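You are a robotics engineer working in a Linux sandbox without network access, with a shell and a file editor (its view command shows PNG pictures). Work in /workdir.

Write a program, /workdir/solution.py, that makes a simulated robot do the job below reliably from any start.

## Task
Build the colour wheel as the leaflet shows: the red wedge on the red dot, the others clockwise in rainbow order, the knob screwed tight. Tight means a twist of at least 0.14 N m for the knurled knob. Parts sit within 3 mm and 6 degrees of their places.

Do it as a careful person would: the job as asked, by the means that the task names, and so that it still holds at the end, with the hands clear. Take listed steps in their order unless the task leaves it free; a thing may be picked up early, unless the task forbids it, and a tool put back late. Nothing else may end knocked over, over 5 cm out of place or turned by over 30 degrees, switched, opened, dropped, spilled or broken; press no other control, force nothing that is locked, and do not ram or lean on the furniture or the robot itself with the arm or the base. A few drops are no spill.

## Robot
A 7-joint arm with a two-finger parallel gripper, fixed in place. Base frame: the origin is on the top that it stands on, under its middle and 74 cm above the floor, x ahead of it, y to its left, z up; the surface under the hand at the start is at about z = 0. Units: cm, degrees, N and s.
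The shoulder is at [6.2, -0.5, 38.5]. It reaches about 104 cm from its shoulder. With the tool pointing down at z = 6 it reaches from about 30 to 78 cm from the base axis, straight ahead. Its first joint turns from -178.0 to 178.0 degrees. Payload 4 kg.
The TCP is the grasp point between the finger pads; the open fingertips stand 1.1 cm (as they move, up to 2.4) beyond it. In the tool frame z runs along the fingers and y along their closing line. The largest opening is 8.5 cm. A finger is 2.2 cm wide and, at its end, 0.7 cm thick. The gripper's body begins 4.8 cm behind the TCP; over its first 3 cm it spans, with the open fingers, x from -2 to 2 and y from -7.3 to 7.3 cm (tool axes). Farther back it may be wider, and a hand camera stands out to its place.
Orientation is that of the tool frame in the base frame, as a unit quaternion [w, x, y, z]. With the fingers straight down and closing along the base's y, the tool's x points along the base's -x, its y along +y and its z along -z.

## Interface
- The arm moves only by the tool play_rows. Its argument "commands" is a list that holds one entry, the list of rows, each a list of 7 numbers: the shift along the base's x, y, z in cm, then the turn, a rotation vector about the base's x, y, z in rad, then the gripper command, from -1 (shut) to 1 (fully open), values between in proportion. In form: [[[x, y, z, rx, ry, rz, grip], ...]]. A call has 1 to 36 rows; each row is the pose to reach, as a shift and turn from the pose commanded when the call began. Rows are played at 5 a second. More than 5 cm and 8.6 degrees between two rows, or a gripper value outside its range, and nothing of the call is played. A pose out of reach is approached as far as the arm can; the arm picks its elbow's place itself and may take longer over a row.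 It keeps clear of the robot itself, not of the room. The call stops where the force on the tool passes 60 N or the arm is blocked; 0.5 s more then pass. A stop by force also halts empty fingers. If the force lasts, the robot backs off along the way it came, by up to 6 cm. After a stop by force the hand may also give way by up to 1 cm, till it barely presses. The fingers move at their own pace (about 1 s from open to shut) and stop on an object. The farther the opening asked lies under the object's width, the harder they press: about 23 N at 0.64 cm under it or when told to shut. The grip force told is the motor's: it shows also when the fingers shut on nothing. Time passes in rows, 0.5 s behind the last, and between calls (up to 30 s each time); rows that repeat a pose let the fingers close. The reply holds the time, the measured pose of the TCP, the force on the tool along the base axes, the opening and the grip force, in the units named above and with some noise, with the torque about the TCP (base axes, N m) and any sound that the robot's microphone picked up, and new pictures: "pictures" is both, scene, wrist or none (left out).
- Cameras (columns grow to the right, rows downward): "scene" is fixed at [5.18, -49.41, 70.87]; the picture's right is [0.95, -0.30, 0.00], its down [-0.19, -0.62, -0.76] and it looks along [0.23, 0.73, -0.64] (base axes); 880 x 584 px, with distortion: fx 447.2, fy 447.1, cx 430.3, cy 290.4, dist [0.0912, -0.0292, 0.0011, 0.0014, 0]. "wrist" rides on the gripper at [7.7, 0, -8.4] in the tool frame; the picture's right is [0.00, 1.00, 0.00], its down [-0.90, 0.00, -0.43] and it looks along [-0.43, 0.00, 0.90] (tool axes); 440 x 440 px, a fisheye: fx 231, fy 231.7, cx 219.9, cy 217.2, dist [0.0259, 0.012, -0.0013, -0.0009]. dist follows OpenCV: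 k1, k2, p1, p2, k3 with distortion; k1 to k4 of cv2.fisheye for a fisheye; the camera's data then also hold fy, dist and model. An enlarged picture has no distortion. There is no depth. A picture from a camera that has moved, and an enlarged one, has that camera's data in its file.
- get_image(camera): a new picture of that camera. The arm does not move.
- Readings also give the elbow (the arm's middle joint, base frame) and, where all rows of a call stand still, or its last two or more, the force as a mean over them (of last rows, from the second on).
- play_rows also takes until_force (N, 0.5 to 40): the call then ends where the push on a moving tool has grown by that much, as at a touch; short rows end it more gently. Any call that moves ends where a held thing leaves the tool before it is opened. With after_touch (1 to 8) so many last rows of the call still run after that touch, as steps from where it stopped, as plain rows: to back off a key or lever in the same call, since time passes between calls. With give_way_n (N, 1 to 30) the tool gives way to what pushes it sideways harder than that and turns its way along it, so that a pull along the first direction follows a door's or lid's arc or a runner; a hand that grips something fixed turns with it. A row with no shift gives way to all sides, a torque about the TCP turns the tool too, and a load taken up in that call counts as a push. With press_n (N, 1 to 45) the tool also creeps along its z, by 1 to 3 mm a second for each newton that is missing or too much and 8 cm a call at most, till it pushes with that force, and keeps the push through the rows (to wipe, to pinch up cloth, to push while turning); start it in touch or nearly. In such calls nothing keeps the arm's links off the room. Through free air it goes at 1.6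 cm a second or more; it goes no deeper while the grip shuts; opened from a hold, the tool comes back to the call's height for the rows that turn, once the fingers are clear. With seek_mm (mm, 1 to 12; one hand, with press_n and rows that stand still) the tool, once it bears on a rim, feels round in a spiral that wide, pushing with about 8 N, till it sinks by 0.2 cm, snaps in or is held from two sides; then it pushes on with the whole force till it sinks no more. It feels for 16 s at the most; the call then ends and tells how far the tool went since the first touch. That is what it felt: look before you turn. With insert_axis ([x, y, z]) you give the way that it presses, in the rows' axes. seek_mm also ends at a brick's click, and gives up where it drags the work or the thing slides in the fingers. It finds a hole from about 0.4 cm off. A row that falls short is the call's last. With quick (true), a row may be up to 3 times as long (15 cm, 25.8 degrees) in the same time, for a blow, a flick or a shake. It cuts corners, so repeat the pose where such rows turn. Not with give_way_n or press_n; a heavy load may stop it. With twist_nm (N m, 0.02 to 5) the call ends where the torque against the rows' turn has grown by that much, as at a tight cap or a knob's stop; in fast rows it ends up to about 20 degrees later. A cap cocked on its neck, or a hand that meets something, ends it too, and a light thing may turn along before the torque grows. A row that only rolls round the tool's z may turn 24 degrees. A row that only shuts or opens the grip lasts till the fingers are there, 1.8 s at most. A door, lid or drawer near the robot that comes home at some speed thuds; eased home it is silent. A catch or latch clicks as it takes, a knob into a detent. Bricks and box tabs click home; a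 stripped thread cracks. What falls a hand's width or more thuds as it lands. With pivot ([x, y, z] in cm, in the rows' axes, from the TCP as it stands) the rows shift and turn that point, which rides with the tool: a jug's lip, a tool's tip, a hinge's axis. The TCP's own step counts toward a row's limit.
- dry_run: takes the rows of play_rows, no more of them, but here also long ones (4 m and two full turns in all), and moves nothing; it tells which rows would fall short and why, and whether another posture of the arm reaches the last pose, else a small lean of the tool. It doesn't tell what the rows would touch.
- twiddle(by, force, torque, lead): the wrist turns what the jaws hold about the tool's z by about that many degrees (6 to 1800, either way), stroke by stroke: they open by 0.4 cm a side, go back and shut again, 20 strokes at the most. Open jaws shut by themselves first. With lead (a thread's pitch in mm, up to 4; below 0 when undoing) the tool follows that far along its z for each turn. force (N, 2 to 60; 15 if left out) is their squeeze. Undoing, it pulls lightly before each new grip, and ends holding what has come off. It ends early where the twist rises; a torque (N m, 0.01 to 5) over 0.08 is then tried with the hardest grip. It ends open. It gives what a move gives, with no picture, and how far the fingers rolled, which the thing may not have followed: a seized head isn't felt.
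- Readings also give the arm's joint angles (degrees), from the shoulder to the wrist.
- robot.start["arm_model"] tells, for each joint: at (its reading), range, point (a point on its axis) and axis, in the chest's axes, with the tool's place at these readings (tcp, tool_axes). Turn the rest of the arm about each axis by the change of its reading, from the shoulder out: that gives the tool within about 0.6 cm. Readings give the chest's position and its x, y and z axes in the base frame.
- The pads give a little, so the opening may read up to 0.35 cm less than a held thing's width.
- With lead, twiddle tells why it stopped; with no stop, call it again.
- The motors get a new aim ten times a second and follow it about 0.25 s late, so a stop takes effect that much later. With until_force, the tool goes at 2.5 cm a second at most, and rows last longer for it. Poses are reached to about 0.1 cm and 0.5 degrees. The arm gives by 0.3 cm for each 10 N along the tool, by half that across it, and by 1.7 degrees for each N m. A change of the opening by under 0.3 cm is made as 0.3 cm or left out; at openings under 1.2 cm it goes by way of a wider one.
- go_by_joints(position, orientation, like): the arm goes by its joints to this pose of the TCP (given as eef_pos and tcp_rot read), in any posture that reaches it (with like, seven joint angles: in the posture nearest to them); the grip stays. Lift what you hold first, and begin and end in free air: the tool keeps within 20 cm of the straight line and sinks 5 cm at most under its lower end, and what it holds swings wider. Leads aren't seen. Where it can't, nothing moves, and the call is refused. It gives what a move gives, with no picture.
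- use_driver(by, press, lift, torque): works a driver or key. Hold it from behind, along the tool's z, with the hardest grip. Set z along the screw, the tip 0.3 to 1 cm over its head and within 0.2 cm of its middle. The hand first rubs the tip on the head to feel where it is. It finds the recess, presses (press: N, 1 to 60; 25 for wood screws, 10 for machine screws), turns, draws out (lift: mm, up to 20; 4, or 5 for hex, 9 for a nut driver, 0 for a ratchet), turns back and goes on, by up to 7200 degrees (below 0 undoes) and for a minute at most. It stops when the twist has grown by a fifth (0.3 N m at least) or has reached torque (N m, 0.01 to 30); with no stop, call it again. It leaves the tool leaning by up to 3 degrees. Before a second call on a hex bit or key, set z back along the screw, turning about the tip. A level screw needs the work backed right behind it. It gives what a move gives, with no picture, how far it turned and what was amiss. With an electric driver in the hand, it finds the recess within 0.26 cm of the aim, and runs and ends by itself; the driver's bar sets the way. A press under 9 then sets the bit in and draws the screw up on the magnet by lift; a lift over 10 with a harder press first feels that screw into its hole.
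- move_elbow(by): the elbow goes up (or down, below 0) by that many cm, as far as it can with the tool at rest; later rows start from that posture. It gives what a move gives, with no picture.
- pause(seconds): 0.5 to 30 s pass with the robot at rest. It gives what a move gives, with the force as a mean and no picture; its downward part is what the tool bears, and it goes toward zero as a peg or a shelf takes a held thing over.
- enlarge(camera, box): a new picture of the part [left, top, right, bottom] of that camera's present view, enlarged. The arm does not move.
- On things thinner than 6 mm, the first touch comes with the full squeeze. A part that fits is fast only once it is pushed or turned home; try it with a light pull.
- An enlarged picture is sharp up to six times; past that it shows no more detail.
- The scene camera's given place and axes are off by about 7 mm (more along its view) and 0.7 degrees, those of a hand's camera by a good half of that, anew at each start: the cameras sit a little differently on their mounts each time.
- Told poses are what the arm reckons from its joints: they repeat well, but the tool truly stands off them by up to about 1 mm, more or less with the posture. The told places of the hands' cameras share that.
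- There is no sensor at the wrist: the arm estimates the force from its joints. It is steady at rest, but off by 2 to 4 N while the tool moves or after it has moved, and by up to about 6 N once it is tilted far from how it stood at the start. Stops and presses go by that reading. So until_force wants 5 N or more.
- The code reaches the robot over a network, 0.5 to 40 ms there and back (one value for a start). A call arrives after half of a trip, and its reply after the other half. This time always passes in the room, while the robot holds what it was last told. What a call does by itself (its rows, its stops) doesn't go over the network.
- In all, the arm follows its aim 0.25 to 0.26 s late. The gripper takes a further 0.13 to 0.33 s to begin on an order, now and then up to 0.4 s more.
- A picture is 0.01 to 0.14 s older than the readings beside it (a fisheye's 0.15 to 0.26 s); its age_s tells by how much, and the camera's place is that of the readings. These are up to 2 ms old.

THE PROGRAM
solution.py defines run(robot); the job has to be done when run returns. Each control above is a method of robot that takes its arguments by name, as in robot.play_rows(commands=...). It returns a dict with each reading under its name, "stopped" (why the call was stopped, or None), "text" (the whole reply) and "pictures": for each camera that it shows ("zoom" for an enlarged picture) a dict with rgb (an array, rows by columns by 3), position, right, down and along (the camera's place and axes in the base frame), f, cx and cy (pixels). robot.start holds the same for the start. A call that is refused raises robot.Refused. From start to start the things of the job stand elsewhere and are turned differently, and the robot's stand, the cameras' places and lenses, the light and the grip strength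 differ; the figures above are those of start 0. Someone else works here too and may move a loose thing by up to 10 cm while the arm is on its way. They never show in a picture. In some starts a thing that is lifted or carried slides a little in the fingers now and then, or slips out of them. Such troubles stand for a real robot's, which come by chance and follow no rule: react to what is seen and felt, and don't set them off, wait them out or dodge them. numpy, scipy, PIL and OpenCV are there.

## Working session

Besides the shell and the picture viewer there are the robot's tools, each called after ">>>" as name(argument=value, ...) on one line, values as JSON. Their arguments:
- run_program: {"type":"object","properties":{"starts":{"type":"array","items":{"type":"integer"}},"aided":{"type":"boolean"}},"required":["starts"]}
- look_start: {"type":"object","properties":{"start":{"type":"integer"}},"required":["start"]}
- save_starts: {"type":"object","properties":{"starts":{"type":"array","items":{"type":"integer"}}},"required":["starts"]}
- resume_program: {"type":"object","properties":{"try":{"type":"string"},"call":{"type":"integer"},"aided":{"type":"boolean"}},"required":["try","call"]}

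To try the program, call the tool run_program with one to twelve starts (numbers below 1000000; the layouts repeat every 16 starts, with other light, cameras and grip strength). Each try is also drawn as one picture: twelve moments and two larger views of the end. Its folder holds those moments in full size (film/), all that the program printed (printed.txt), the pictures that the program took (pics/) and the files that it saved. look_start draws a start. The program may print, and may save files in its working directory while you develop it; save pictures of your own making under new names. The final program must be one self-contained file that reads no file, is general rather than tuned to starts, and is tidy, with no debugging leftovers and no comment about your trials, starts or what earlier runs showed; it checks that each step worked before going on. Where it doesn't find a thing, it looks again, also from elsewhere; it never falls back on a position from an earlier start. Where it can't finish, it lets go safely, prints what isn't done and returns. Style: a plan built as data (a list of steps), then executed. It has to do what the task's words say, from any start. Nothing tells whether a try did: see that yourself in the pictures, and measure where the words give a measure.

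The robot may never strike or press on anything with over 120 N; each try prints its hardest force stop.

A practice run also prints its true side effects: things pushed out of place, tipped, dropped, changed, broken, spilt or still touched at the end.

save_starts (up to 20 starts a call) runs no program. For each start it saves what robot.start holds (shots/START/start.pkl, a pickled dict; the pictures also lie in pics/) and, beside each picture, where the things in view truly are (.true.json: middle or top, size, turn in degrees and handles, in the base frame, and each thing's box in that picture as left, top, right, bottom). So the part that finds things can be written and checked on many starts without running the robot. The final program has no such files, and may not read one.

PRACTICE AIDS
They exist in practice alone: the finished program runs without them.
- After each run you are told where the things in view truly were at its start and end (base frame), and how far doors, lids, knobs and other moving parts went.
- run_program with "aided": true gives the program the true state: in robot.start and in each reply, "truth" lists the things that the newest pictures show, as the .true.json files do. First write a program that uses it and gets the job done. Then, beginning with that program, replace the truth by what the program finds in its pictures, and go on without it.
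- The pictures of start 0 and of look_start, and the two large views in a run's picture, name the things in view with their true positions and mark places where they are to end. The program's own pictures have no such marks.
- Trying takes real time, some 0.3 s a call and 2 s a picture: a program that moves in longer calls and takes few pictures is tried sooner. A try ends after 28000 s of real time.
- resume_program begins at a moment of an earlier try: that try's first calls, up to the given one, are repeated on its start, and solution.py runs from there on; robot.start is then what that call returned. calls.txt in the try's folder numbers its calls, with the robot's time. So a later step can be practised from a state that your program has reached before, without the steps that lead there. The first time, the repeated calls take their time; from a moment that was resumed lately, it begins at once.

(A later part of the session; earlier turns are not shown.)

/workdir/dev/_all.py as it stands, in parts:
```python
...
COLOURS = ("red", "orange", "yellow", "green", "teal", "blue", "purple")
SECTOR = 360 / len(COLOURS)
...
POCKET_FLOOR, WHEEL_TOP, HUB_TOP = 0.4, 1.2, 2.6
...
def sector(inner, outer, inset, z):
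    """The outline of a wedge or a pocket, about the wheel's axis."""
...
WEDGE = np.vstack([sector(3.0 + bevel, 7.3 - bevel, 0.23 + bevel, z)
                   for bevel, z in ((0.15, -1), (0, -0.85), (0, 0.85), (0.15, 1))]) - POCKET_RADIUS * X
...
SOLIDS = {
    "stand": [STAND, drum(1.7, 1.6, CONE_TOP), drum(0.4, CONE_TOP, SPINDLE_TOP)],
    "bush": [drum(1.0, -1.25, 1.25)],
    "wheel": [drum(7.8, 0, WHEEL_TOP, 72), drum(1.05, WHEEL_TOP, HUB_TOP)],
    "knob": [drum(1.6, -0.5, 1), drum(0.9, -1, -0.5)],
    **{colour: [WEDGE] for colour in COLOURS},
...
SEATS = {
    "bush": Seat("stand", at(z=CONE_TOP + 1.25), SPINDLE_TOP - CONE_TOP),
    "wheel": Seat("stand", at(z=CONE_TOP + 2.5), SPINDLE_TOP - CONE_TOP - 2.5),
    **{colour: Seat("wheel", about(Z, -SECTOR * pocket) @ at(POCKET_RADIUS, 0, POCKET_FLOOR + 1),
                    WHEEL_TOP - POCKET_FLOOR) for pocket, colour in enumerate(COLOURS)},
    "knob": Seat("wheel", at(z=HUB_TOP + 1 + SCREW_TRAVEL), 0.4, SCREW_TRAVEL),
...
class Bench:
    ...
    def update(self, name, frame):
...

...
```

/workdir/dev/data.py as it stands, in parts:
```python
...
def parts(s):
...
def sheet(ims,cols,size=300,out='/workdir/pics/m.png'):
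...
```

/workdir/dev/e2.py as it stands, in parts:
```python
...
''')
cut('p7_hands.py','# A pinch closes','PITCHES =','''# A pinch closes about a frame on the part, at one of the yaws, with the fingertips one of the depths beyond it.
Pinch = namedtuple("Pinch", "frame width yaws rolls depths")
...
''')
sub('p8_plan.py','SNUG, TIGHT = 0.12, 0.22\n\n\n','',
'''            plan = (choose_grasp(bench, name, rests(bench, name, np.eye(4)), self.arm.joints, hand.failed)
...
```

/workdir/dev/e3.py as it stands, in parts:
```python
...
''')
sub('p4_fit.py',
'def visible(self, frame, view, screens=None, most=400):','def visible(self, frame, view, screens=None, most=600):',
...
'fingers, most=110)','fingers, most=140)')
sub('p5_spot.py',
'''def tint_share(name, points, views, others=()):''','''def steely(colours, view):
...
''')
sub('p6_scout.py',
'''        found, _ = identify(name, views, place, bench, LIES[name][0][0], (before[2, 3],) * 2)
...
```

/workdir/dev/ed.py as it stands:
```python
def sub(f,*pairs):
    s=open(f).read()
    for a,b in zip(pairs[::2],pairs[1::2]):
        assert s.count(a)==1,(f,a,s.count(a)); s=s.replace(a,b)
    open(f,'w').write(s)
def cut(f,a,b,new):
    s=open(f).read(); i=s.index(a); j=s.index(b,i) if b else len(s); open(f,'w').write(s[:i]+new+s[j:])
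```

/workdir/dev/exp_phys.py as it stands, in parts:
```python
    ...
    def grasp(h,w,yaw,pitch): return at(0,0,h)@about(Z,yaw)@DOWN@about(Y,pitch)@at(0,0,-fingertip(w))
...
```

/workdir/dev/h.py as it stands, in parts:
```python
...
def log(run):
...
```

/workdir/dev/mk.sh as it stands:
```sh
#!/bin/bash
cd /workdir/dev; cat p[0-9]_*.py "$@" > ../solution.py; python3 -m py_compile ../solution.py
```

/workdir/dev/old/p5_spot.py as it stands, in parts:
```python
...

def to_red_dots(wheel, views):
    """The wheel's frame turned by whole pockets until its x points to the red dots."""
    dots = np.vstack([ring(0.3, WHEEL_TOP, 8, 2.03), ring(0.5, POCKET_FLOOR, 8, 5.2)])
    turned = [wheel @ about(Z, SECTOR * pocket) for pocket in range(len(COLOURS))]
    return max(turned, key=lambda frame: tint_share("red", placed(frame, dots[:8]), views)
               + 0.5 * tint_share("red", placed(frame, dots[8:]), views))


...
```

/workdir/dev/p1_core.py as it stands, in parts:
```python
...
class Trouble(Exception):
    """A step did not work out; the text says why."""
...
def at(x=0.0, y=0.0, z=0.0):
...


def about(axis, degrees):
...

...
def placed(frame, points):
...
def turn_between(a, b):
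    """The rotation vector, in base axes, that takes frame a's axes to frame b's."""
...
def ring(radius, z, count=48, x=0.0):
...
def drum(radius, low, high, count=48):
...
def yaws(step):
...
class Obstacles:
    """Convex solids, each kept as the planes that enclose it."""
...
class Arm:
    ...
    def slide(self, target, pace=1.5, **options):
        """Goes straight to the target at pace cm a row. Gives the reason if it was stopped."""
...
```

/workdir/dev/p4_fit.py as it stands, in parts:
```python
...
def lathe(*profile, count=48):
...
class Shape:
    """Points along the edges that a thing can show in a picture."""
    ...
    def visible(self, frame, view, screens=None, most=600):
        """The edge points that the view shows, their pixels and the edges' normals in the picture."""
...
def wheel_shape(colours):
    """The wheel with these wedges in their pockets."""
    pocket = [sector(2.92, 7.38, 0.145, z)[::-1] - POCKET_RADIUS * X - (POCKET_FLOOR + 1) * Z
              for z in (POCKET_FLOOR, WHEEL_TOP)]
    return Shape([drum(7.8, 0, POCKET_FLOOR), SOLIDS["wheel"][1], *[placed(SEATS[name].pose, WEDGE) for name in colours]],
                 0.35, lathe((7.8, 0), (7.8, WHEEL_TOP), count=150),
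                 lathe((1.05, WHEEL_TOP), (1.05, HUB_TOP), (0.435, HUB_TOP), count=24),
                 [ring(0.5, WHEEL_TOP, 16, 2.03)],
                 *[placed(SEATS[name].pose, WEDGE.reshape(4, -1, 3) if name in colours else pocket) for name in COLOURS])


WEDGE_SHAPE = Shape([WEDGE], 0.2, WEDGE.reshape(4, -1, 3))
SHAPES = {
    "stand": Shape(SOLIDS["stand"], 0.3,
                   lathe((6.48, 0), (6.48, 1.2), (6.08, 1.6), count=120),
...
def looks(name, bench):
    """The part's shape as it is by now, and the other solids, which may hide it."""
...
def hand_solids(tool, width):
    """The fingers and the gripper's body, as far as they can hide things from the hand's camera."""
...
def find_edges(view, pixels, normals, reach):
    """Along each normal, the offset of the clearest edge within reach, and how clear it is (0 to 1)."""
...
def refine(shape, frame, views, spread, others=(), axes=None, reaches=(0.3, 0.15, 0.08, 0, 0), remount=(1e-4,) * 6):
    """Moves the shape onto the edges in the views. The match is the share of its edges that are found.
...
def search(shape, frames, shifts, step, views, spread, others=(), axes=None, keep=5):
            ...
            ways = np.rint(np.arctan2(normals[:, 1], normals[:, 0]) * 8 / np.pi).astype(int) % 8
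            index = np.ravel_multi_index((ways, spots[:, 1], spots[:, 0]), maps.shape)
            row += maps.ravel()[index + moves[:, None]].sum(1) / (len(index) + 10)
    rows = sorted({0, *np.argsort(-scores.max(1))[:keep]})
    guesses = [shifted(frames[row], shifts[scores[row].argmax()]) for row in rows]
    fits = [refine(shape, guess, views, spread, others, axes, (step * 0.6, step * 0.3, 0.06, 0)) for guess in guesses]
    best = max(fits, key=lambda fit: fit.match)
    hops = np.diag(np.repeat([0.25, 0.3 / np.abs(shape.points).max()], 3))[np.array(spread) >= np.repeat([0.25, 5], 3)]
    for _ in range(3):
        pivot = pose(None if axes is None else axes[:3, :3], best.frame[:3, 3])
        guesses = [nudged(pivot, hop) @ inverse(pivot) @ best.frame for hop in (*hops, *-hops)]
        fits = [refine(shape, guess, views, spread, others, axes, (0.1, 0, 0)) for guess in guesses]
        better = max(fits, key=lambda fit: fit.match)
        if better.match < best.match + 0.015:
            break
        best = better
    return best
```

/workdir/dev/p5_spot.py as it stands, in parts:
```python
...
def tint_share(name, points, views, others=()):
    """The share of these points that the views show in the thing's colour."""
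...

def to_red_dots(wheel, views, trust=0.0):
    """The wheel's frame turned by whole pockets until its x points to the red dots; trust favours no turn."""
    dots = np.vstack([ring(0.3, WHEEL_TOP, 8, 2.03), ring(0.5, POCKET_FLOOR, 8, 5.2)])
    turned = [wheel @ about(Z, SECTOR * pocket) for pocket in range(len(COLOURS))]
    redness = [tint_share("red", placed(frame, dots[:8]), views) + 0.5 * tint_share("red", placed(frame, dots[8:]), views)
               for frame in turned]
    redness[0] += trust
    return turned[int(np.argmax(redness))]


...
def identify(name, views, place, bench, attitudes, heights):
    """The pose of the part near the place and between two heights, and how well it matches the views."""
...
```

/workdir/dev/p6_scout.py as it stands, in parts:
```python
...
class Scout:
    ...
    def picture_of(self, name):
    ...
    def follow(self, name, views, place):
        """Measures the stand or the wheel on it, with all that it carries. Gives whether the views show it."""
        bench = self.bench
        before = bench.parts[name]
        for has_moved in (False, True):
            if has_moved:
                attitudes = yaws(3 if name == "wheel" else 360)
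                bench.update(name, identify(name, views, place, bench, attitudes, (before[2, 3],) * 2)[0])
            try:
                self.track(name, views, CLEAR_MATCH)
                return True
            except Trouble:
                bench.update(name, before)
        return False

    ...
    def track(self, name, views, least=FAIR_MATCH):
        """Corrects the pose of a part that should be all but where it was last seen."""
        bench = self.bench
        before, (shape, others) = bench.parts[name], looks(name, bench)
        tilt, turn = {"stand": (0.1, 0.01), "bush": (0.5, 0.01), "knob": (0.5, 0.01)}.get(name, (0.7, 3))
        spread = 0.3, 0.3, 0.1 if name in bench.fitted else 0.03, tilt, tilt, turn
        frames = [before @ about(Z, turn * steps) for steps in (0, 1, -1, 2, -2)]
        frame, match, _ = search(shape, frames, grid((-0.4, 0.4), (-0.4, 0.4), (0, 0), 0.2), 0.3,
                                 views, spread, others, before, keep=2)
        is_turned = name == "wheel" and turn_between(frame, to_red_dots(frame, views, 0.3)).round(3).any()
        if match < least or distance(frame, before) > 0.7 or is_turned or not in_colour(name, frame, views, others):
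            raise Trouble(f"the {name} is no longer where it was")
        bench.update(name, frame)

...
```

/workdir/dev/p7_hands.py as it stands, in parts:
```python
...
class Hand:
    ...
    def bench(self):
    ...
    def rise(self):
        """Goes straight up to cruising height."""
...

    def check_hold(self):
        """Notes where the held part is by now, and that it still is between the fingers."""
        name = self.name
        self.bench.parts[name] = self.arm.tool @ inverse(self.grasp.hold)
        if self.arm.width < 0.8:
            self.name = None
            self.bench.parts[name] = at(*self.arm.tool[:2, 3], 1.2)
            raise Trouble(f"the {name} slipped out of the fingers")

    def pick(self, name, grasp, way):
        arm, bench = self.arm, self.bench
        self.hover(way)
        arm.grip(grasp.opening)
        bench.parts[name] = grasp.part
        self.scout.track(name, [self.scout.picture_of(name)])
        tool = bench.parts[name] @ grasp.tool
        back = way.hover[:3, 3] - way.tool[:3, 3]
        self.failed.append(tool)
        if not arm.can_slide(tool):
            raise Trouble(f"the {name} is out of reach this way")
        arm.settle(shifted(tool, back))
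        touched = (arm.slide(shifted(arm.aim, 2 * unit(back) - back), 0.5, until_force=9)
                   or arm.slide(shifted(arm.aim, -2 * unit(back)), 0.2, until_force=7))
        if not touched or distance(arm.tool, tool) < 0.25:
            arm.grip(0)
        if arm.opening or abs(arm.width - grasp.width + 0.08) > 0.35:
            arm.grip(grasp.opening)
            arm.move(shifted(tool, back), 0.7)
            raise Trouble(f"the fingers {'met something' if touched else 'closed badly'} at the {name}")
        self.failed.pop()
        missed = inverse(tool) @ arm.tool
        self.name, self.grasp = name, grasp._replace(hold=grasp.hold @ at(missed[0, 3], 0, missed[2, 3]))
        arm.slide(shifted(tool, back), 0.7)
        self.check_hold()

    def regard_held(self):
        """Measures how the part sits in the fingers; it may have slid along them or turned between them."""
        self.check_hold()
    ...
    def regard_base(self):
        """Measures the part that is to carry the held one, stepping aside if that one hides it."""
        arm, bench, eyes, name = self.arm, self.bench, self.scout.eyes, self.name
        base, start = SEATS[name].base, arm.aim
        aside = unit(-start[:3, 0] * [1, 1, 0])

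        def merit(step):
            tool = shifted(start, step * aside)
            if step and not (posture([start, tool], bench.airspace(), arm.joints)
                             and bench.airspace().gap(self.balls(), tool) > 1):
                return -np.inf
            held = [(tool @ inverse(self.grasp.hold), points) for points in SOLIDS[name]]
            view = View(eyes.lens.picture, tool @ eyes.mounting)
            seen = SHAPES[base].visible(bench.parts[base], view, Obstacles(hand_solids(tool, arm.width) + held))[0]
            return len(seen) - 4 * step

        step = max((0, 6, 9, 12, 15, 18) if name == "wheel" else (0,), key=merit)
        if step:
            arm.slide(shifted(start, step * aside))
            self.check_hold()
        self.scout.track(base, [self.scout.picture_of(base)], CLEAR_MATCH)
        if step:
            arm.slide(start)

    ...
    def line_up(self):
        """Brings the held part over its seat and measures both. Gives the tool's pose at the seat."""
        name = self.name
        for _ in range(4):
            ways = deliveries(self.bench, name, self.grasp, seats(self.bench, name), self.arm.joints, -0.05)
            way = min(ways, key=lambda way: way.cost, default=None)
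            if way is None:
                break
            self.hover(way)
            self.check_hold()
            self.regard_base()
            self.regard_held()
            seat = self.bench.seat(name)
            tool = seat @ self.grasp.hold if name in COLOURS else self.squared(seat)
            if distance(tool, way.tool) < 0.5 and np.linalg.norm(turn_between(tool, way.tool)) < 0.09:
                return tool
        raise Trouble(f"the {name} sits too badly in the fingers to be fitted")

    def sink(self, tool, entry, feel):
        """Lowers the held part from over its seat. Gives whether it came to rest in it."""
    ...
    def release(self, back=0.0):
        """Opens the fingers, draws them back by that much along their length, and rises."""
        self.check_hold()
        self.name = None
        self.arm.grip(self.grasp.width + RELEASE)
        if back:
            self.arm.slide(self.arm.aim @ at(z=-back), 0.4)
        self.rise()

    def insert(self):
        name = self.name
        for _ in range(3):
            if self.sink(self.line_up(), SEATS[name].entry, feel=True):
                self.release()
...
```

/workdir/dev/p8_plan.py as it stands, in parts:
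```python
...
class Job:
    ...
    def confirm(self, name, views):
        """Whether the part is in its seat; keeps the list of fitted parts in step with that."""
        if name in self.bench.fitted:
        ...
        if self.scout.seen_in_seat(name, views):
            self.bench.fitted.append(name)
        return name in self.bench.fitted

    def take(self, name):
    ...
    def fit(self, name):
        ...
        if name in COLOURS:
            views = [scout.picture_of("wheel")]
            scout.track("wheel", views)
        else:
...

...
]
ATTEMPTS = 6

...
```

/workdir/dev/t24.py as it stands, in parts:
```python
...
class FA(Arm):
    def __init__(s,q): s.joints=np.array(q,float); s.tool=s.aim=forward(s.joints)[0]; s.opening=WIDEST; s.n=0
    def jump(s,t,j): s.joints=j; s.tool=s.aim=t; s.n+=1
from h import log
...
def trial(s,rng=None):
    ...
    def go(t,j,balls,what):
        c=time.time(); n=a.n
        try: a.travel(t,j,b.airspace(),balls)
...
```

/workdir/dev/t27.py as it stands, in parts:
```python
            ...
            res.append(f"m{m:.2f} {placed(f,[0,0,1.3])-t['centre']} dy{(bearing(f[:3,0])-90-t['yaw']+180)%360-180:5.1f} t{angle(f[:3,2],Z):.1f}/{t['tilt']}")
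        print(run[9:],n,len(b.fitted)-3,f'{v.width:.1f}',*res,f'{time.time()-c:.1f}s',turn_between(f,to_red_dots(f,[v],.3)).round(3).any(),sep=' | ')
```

```bash
cd /workdir/dev; cat > e4.py <<'E'
from ed import *
sub('p5_spot.py','''def to_red_dots(wheel, views, trust=0.0):
    """The wheel's frame turned by whole pockets until its x points to the red dots; trust favours no turn."""
''','''def to_red_dots(wheel, views):
    """The wheel's frame turned by whole pockets until its x points to the red dots."""
''','''    redness = [tint_share("red", placed(frame, dots[:8]), views) + 0.5 * tint_share("red", placed(frame, dots[8:]), views)
               for frame in turned]
    redness[0] += trust
    return turned[int(np.argmax(redness))]
''','''    return max(turned, key=lambda frame: tint_share("red", placed(frame, dots[:8]), views)
               + 0.5 * tint_share("red", placed(frame, dots[8:]), views))
''')
sub('p6_scout.py','''        is_turned = name == "wheel" and turn_between(frame, to_red_dots(frame, views, 0.3)).round(3).any()
''','',' or is_turned','',
'''        for has_moved in (False, True):
            if has_moved:
                attitudes = yaws(3 if name == "wheel" else 360)
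                bench.update(name, identify(name, views, place, bench, attitudes, (before[2, 3],) * 2)[0])
''','''        found, _ = identify(name, views, place, bench, yaws(3 if name == "wheel" else 360), (before[2, 3],) * 2)
        for guess in (found, before):
            bench.update(name, guess)
''')
sub('p4_fit.py','''if name in colours else pocket) for name in COLOURS])''','''if name in colours else pocket) for name in COLOURS],
                 roughness=0.07 if colours else 0.035)''')
sub('p7_hands.py',
'''    def check_hold(self):
        """Notes where the held part is by now, and that it still is between the fingers."""
        name = self.name
        self.bench.parts[name] = self.arm.tool @ inverse(self.grasp.hold)
        if self.arm.width < 0.8:
            self.name = None
            self.bench.parts[name] = at(*self.arm.tool[:2, 3], 1.2)
            raise Trouble(f"the {name} slipped out of the fingers")
''','''    def holds(self):
        """Whether a part still is between the fingers. Notes where it is by now, or where it fell."""
        if self.name and self.arm.width < 0.8:
            self.bench.parts[self.name], self.name = at(*self.arm.tool[:2, 3], 1.2), None
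        if self.name:
            self.bench.parts[self.name] = self.arm.tool @ inverse(self.grasp.hold)
        return self.name is not None

    def check_hold(self):
        if not self.holds():
            raise Trouble("the part slipped from the fingers")
''',
'''            held = [(tool @ inverse(self.grasp.hold), points) for points in SOLIDS[name]]
''','''            held = [(tool @ inverse(self.grasp.hold), points) for points in SOLIDS[name]]
''',
'''        if step:
            arm.slide(start)
''','''        if step:
            arm.slide(start)
            self.regard_held()
''',
'''            self.check_hold()
            self.regard_base()
            self.regard_held()
''','''            self.regard_held()
            self.regard_base()
''',
'''        for _ in range(3):
            if self.sink(self.line_up(), SEATS[name].entry, feel=True):
''','''        for feel in (False, False, True, True):
            if self.sink(self.line_up(), SEATS[name].entry, feel):
''',
'''            try:
                self.rise()
                if self.name:
                    put()
                return
''','''            try:
                self.holds()
                self.rise()
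                if self.holds():
                    put()
                return
''')
sub('p8_plan.py','''            views = [scout.picture_of("wheel")]
''','''            self.bench.fitted.append(name)
            views = [scout.picture_of("wheel")]
''','ATTEMPTS = 6','ATTEMPTS = 12')
E
python3 e4.py; sed -i 's/,turn_between(f,to_red_dots(f,\[v\],.3)).round(3).any()//' t27.py; python3 t27.py | cut -d'|' -f1-4,6; sed -i 's/def jump(s,t,j): s.joints=j;/def jump(s,t,j):\n        s.top=max(s.top,*[forward(q)[0][2,3] for q in np.linspace(s.joints,j,8)]); s.joints=j;/; s/s.opening=WIDEST; s.n=0/s.opening=WIDEST; s.n=0; s.top=0/; s/c=time.time(); n=a.n/c=time.time(); n=a.n; a.top=0; z=max(a.tool[2,3],t[2,3])/; s/if time.time()-c>.6 or a.n-n>3: out.append(f.{what}:{a.n-n}legs/if time.time()-c>1.5 or a.n-n>3 or a.top>z+6: out.append(f'"'"'{what}:+{a.top-z:.0f}cm,{a.n-n}legs/' t24.py; (OMP_NUM_THREADS=1 python3 t24.py 1 2 3 > a.txt 2>&1 & OMP_NUM_THREADS=1 python3 t24.py 0 5 13 > b.txt 2>&1; wait); cat a.txt b.txt
```

```text
0 | 103 | 4 | 4.2 | m0.47 [0.09 0.07 0.  ] dy  0.4 t1.8/2 
0 | 132 | 7 | 8.5 | m0.56 [-0.01 -0.05  0.13] dy  0.7 t0.2/0 
13 | 81 | 6 | 8.5 | m0.56 [-0.06 -0.06  0.06] dy -0.5 t0.3/0 
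13 | 89 | 7 | 8.5 | m0.55 [-0.05  0.02  0.11] dy -0.1 t0.2/0 
13 | 97 | 7 | 3.1 | m0.70 [-0.18 -0.01  0.13] dy  0.0 t0.4/0 
11 | 68 | 7 | 8.5 | m0.43 [0.06 0.05 0.08] dy -0.2 t0.2/0 
3 | 28 | 0 | 4.3 | m0.73 [-0.03  0.01  0.08] dy -0.5 t0.1/0 
3 | 30 | 1 | 8.5 | m0.69 [-0.04  0.01  0.06] dy  0.3 t0.3/0 
3 | 34 | 1 | 4.3 | m0.57 [ 0.05 -0.02  0.06] dy  0.2 t0.0/0 
3 | 36 | 2 | 8.5 | m0.57 [-0.   -0.07  0.12] dy -0.1 t1.9/2 
3 | 40 | 2 | 4.3 | m0.55 [-0.03 -0.21  0.15] dy  0.3 t1.7/2 
3 | 42 | 3 | 8.5 | m0.58 [-0.03 -0.13  0.13] dy -0.5 t1.4/2 
3 | 46 | 3 | 4.3 | m0.45 [-0.05  0.01  0.13] dy -0.6 t1.6/2 
3 | 48 | 4 | 8.5 | m0.51 [-0.07 -0.04  0.15] dy  0.2 t1.6/2 
3 | 52 | 4 | 4.3 | m0.51 [ 0.02 -0.05  0.1 ] dy  0.4 t2.2/2 
3 | 54 | 5 | 8.5 | m0.51 [ 0.01 -0.06  0.11] dy -0.1 t0.4/0 
3 | 58 | 5 | 4.3 | m0.51 [-0.04 -0.04  0.11] dy -0.0 t0.4/0 
3 | 60 | 6 | 8.5 | m0.53 [-0.01 -0.05  0.15] dy -0.7 t0.3/0 
3 | 64 | 6 | 4.3 | m0.46 [-0.05 -0.09  0.07] dy -0.4 t0.6/0 
3 | 66 | 7 | 8.5 | m0.45 [-0.04 -0.09  0.13] dy -0.5 t0.4/0 
3 | 76 | 7 | 3.2 | m0.48 [ 0.01 -0.05  0.13] dy -0.4 t0.2/0 
1 | legs | 54 | bush c4.7+10.3
2 | legs | 51 | grasp bush 4s | bush c3.1+7.2 | wheel c0.7+4.9 | yellow c5.7+1.3 | grasp knob 3s
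3 | legs | 51 | grasp bush 3s | bush c4.7+4.5 | wheel c0.7+5.2
0 | legs | 51 | red c1.7+3.5 | grasp yellow 6s | yellow c3.3+6.2 | grasp teal 6s | teal c3.1+5.6 | blue c1.4+5.1
5 | legs | 52 | red c1.7+4.4 | grasp yellow 7s | yellow c4.1+6.9 | blue c1.4+4.7
13 | legs | 49 | grasp yellow 4s | yellow c4.1+1.8
```

```bash
cd /workdir/dev; cat > e5.py <<'E'
from ed import *
cut('p4_fit.py','    pocket = [sector(2.92','\n\nWEDGE_SHAPE','''    empty = [sector(2.92, 7.38, 0.145, z)[::-1] for z in (POCKET_FLOOR, WHEEL_TOP)]
    filled = [sector(3.0, 7.3, 0.23, z) for z in (WHEEL_TOP, POCKET_FLOOR + 1.9)]
    return Shape([drum(7.8, 0, POCKET_FLOOR), SOLIDS["wheel"][1], *[placed(SEATS[name].pose, WEDGE) for name in colours]],
                 0.35, lathe((7.8, 0), (7.8, WHEEL_TOP), count=150),
                 lathe((1.05, WHEEL_TOP), (1.05, HUB_TOP), (0.435, HUB_TOP), count=24),
                 [ring(0.5, WHEEL_TOP, 16, 2.03)],
                 *[placed(about(Z, -SECTOR * pocket), filled if name in colours else empty)
                   for pocket, name in enumerate(COLOURS)])
''')
E
python3 e5.py; python3 t27.py | cut -d'|' -f1-4,6;  python3 - <<'E'
from h import *
V=log('020_start3'); O=[]
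for n in (46,64,66,76):
    v=V[n]; b=v.bench
    if v.width>8: b.fitted+= [c for c in COLOURS if c not in b.fitted]
    sh,ot=looks('wheel',b); f=refine(sh,b.parts['wheel'],[v],(.3,.3,.1,.7,.7,3),ot).frame
    o=cv2.resize(v.rgb,None,fx=2,fy=2,interpolation=cv2.INTER_CUBIC)
    P,px,nr=sh.visible(f,v,Obstacles([*hand_solids(v.tool,v.width),*ot])); off,cl=find_edges(v,px,nr,2.)
    for q,a,c in zip(px,off,cl): cv2.circle(o,(int(2*q[0]+1),int(2*q[1]+1)),3,(0,255,0) if c>.4 and abs(a)<.8 else (255,255,255) if c>.4 else (255,0,255),-1)
    O.append(o)
sheet(O,2,700)
E
```

```text
0 | 103 | 4 | 4.2 | m0.49 [0.13 0.07 0.02] dy  0.7 t2.0/2 
0 | 132 | 7 | 8.5 | m0.59 [-0.01 -0.05  0.08] dy  0.8 t0.2/0 
13 | 81 | 6 | 8.5 | m0.56 [-0.07 -0.07  0.02] dy -0.5 t0.5/0 
13 | 89 | 7 | 8.5 | m0.58 [-0.05  0.01  0.05] dy -0.1 t0.2/0 
13 | 97 | 7 | 3.1 | m0.72 [-0.18 -0.01  0.08] dy  0.1 t0.4/0 
11 | 68 | 7 | 8.5 | m0.54 [0.06 0.05 0.03] dy -0.3 t0.2/0 
3 | 28 | 0 | 4.3 | m0.73 [-0.03  0.01  0.08] dy -0.5 t0.1/0 
3 | 30 | 1 | 8.5 | m0.72 [-0.04  0.01  0.05] dy  0.3 t0.2/0 
3 | 34 | 1 | 4.3 | m0.60 [ 0.05 -0.01  0.05] dy  0.3 t0.1/0 
3 | 36 | 2 | 8.5 | m0.62 [-0.01 -0.07  0.11] dy -0.1 t2.0/2 
3 | 40 | 2 | 4.3 | m0.62 [-0.03 -0.2   0.15] dy  0.3 t1.8/2 
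3 | 42 | 3 | 8.5 | m0.65 [-0.03 -0.11  0.12] dy -0.4 t1.7/2 
3 | 46 | 3 | 4.3 | m0.59 [-0.06 -0.02  0.08] dy -0.8 t1.7/2 
3 | 48 | 4 | 8.5 | m0.59 [-0.06 -0.02  0.13] dy  0.4 t1.9/2 
3 | 52 | 4 | 4.3 | m0.54 [ 0.02 -0.05  0.08] dy  0.4 t2.4/2 
3 | 54 | 5 | 8.5 | m0.53 [ 0.01 -0.06  0.07] dy -0.1 t0.6/0 
3 | 58 | 5 | 4.3 | m0.52 [-0.04 -0.04  0.07] dy -0.0 t0.5/0 
3 | 60 | 6 | 8.5 | m0.53 [ 0.   -0.05  0.07] dy -0.6 t0.2/0 
3 | 64 | 6 | 4.3 | m0.48 [-0.06 -0.1   0.02] dy -0.4 t0.7/0 
3 | 66 | 7 | 8.5 | m0.47 [-0.04 -0.1   0.06] dy -0.7 t0.5/0 
3 | 76 | 7 | 3.2 | m0.51 [ 0.01 -0.05  0.08] dy -0.6 t0.2/0 
```

View /workdir/pics/m.png

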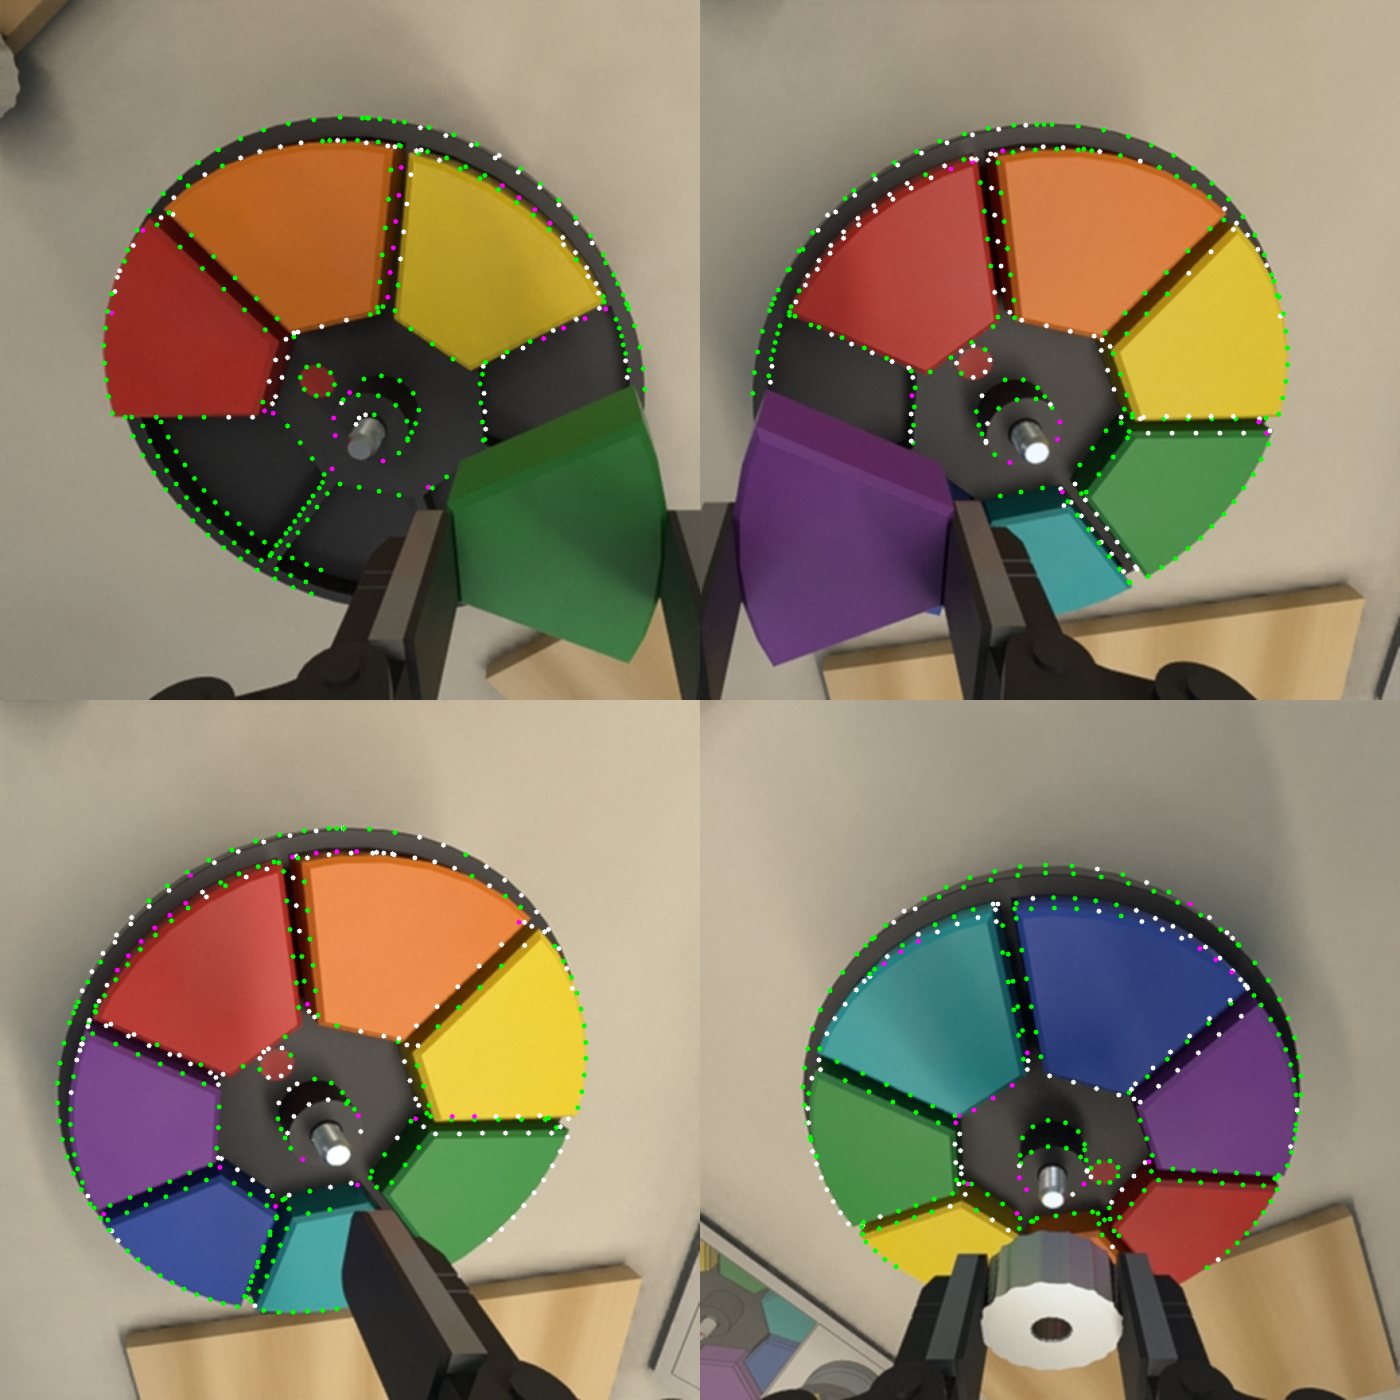

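```bash
cd /workdir/dev; python3 - <<'E'
from ed import *
sub('p4_fit.py','''for pocket, name in enumerate(COLOURS)])
''','''for pocket, name in enumerate(COLOURS)], roughness=0.16 if colours else 0.035)
''')
E
python3 t27.py | cut -d'|' -f1-4,6; ./mk.sh dbg.py
```

```text
0 | 103 | 4 | 4.2 | m0.61 [0.12 0.08 0.01] dy  0.6 t2.0/2 
0 | 132 | 7 | 8.5 | m0.69 [-0.01 -0.05  0.08] dy  0.7 t0.2/0 
13 | 81 | 6 | 8.5 | m0.64 [-0.07 -0.07  0.02] dy -0.6 t0.4/0 
13 | 89 | 7 | 8.5 | m0.70 [-0.05  0.01  0.05] dy -0.2 t0.2/0 
13 | 97 | 7 | 3.1 | m0.74 [-0.18 -0.02  0.08] dy  0.1 t0.4/0 
11 | 68 | 7 | 8.5 | m0.65 [0.06 0.05 0.04] dy -0.3 t0.2/0 
3 | 28 | 0 | 4.3 | m0.73 [-0.03  0.01  0.08] dy -0.5 t0.1/0 
3 | 30 | 1 | 8.5 | m0.76 [-0.04  0.01  0.06] dy  0.3 t0.3/0 
3 | 34 | 1 | 4.3 | m0.67 [ 0.05 -0.01  0.04] dy  0.3 t0.2/0 
3 | 36 | 2 | 8.5 | m0.69 [-0.01 -0.07  0.11] dy -0.1 t1.9/2 
3 | 40 | 2 | 4.3 | m0.72 [-0.03 -0.2   0.14] dy  0.3 t1.8/2 
3 | 42 | 3 | 8.5 | m0.74 [-0.03 -0.11  0.13] dy -0.5 t1.6/2 
3 | 46 | 3 | 4.3 | m0.69 [-0.06 -0.01  0.08] dy -0.7 t1.7/2 
3 | 48 | 4 | 8.5 | m0.69 [-0.06 -0.02  0.13] dy  0.4 t1.9/2 
3 | 52 | 4 | 4.3 | m0.63 [ 0.02 -0.05  0.09] dy  0.4 t2.3/2 
3 | 54 | 5 | 8.5 | m0.64 [ 0.01 -0.06  0.08] dy -0.1 t0.6/0 
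3 | 58 | 5 | 4.3 | m0.63 [-0.04 -0.04  0.07] dy -0.0 t0.5/0 
3 | 60 | 6 | 8.5 | m0.66 [-0.   -0.05  0.08] dy -0.6 t0.2/0 
3 | 64 | 6 | 4.3 | m0.63 [-0.06 -0.09  0.03] dy -0.5 t0.6/0 
3 | 66 | 7 | 8.5 | m0.63 [-0.04 -0.09  0.06] dy -0.6 t0.4/0 
3 | 76 | 7 | 3.2 | m0.63 [ 0.01 -0.05  0.08] dy -0.6 t0.1/0 
```

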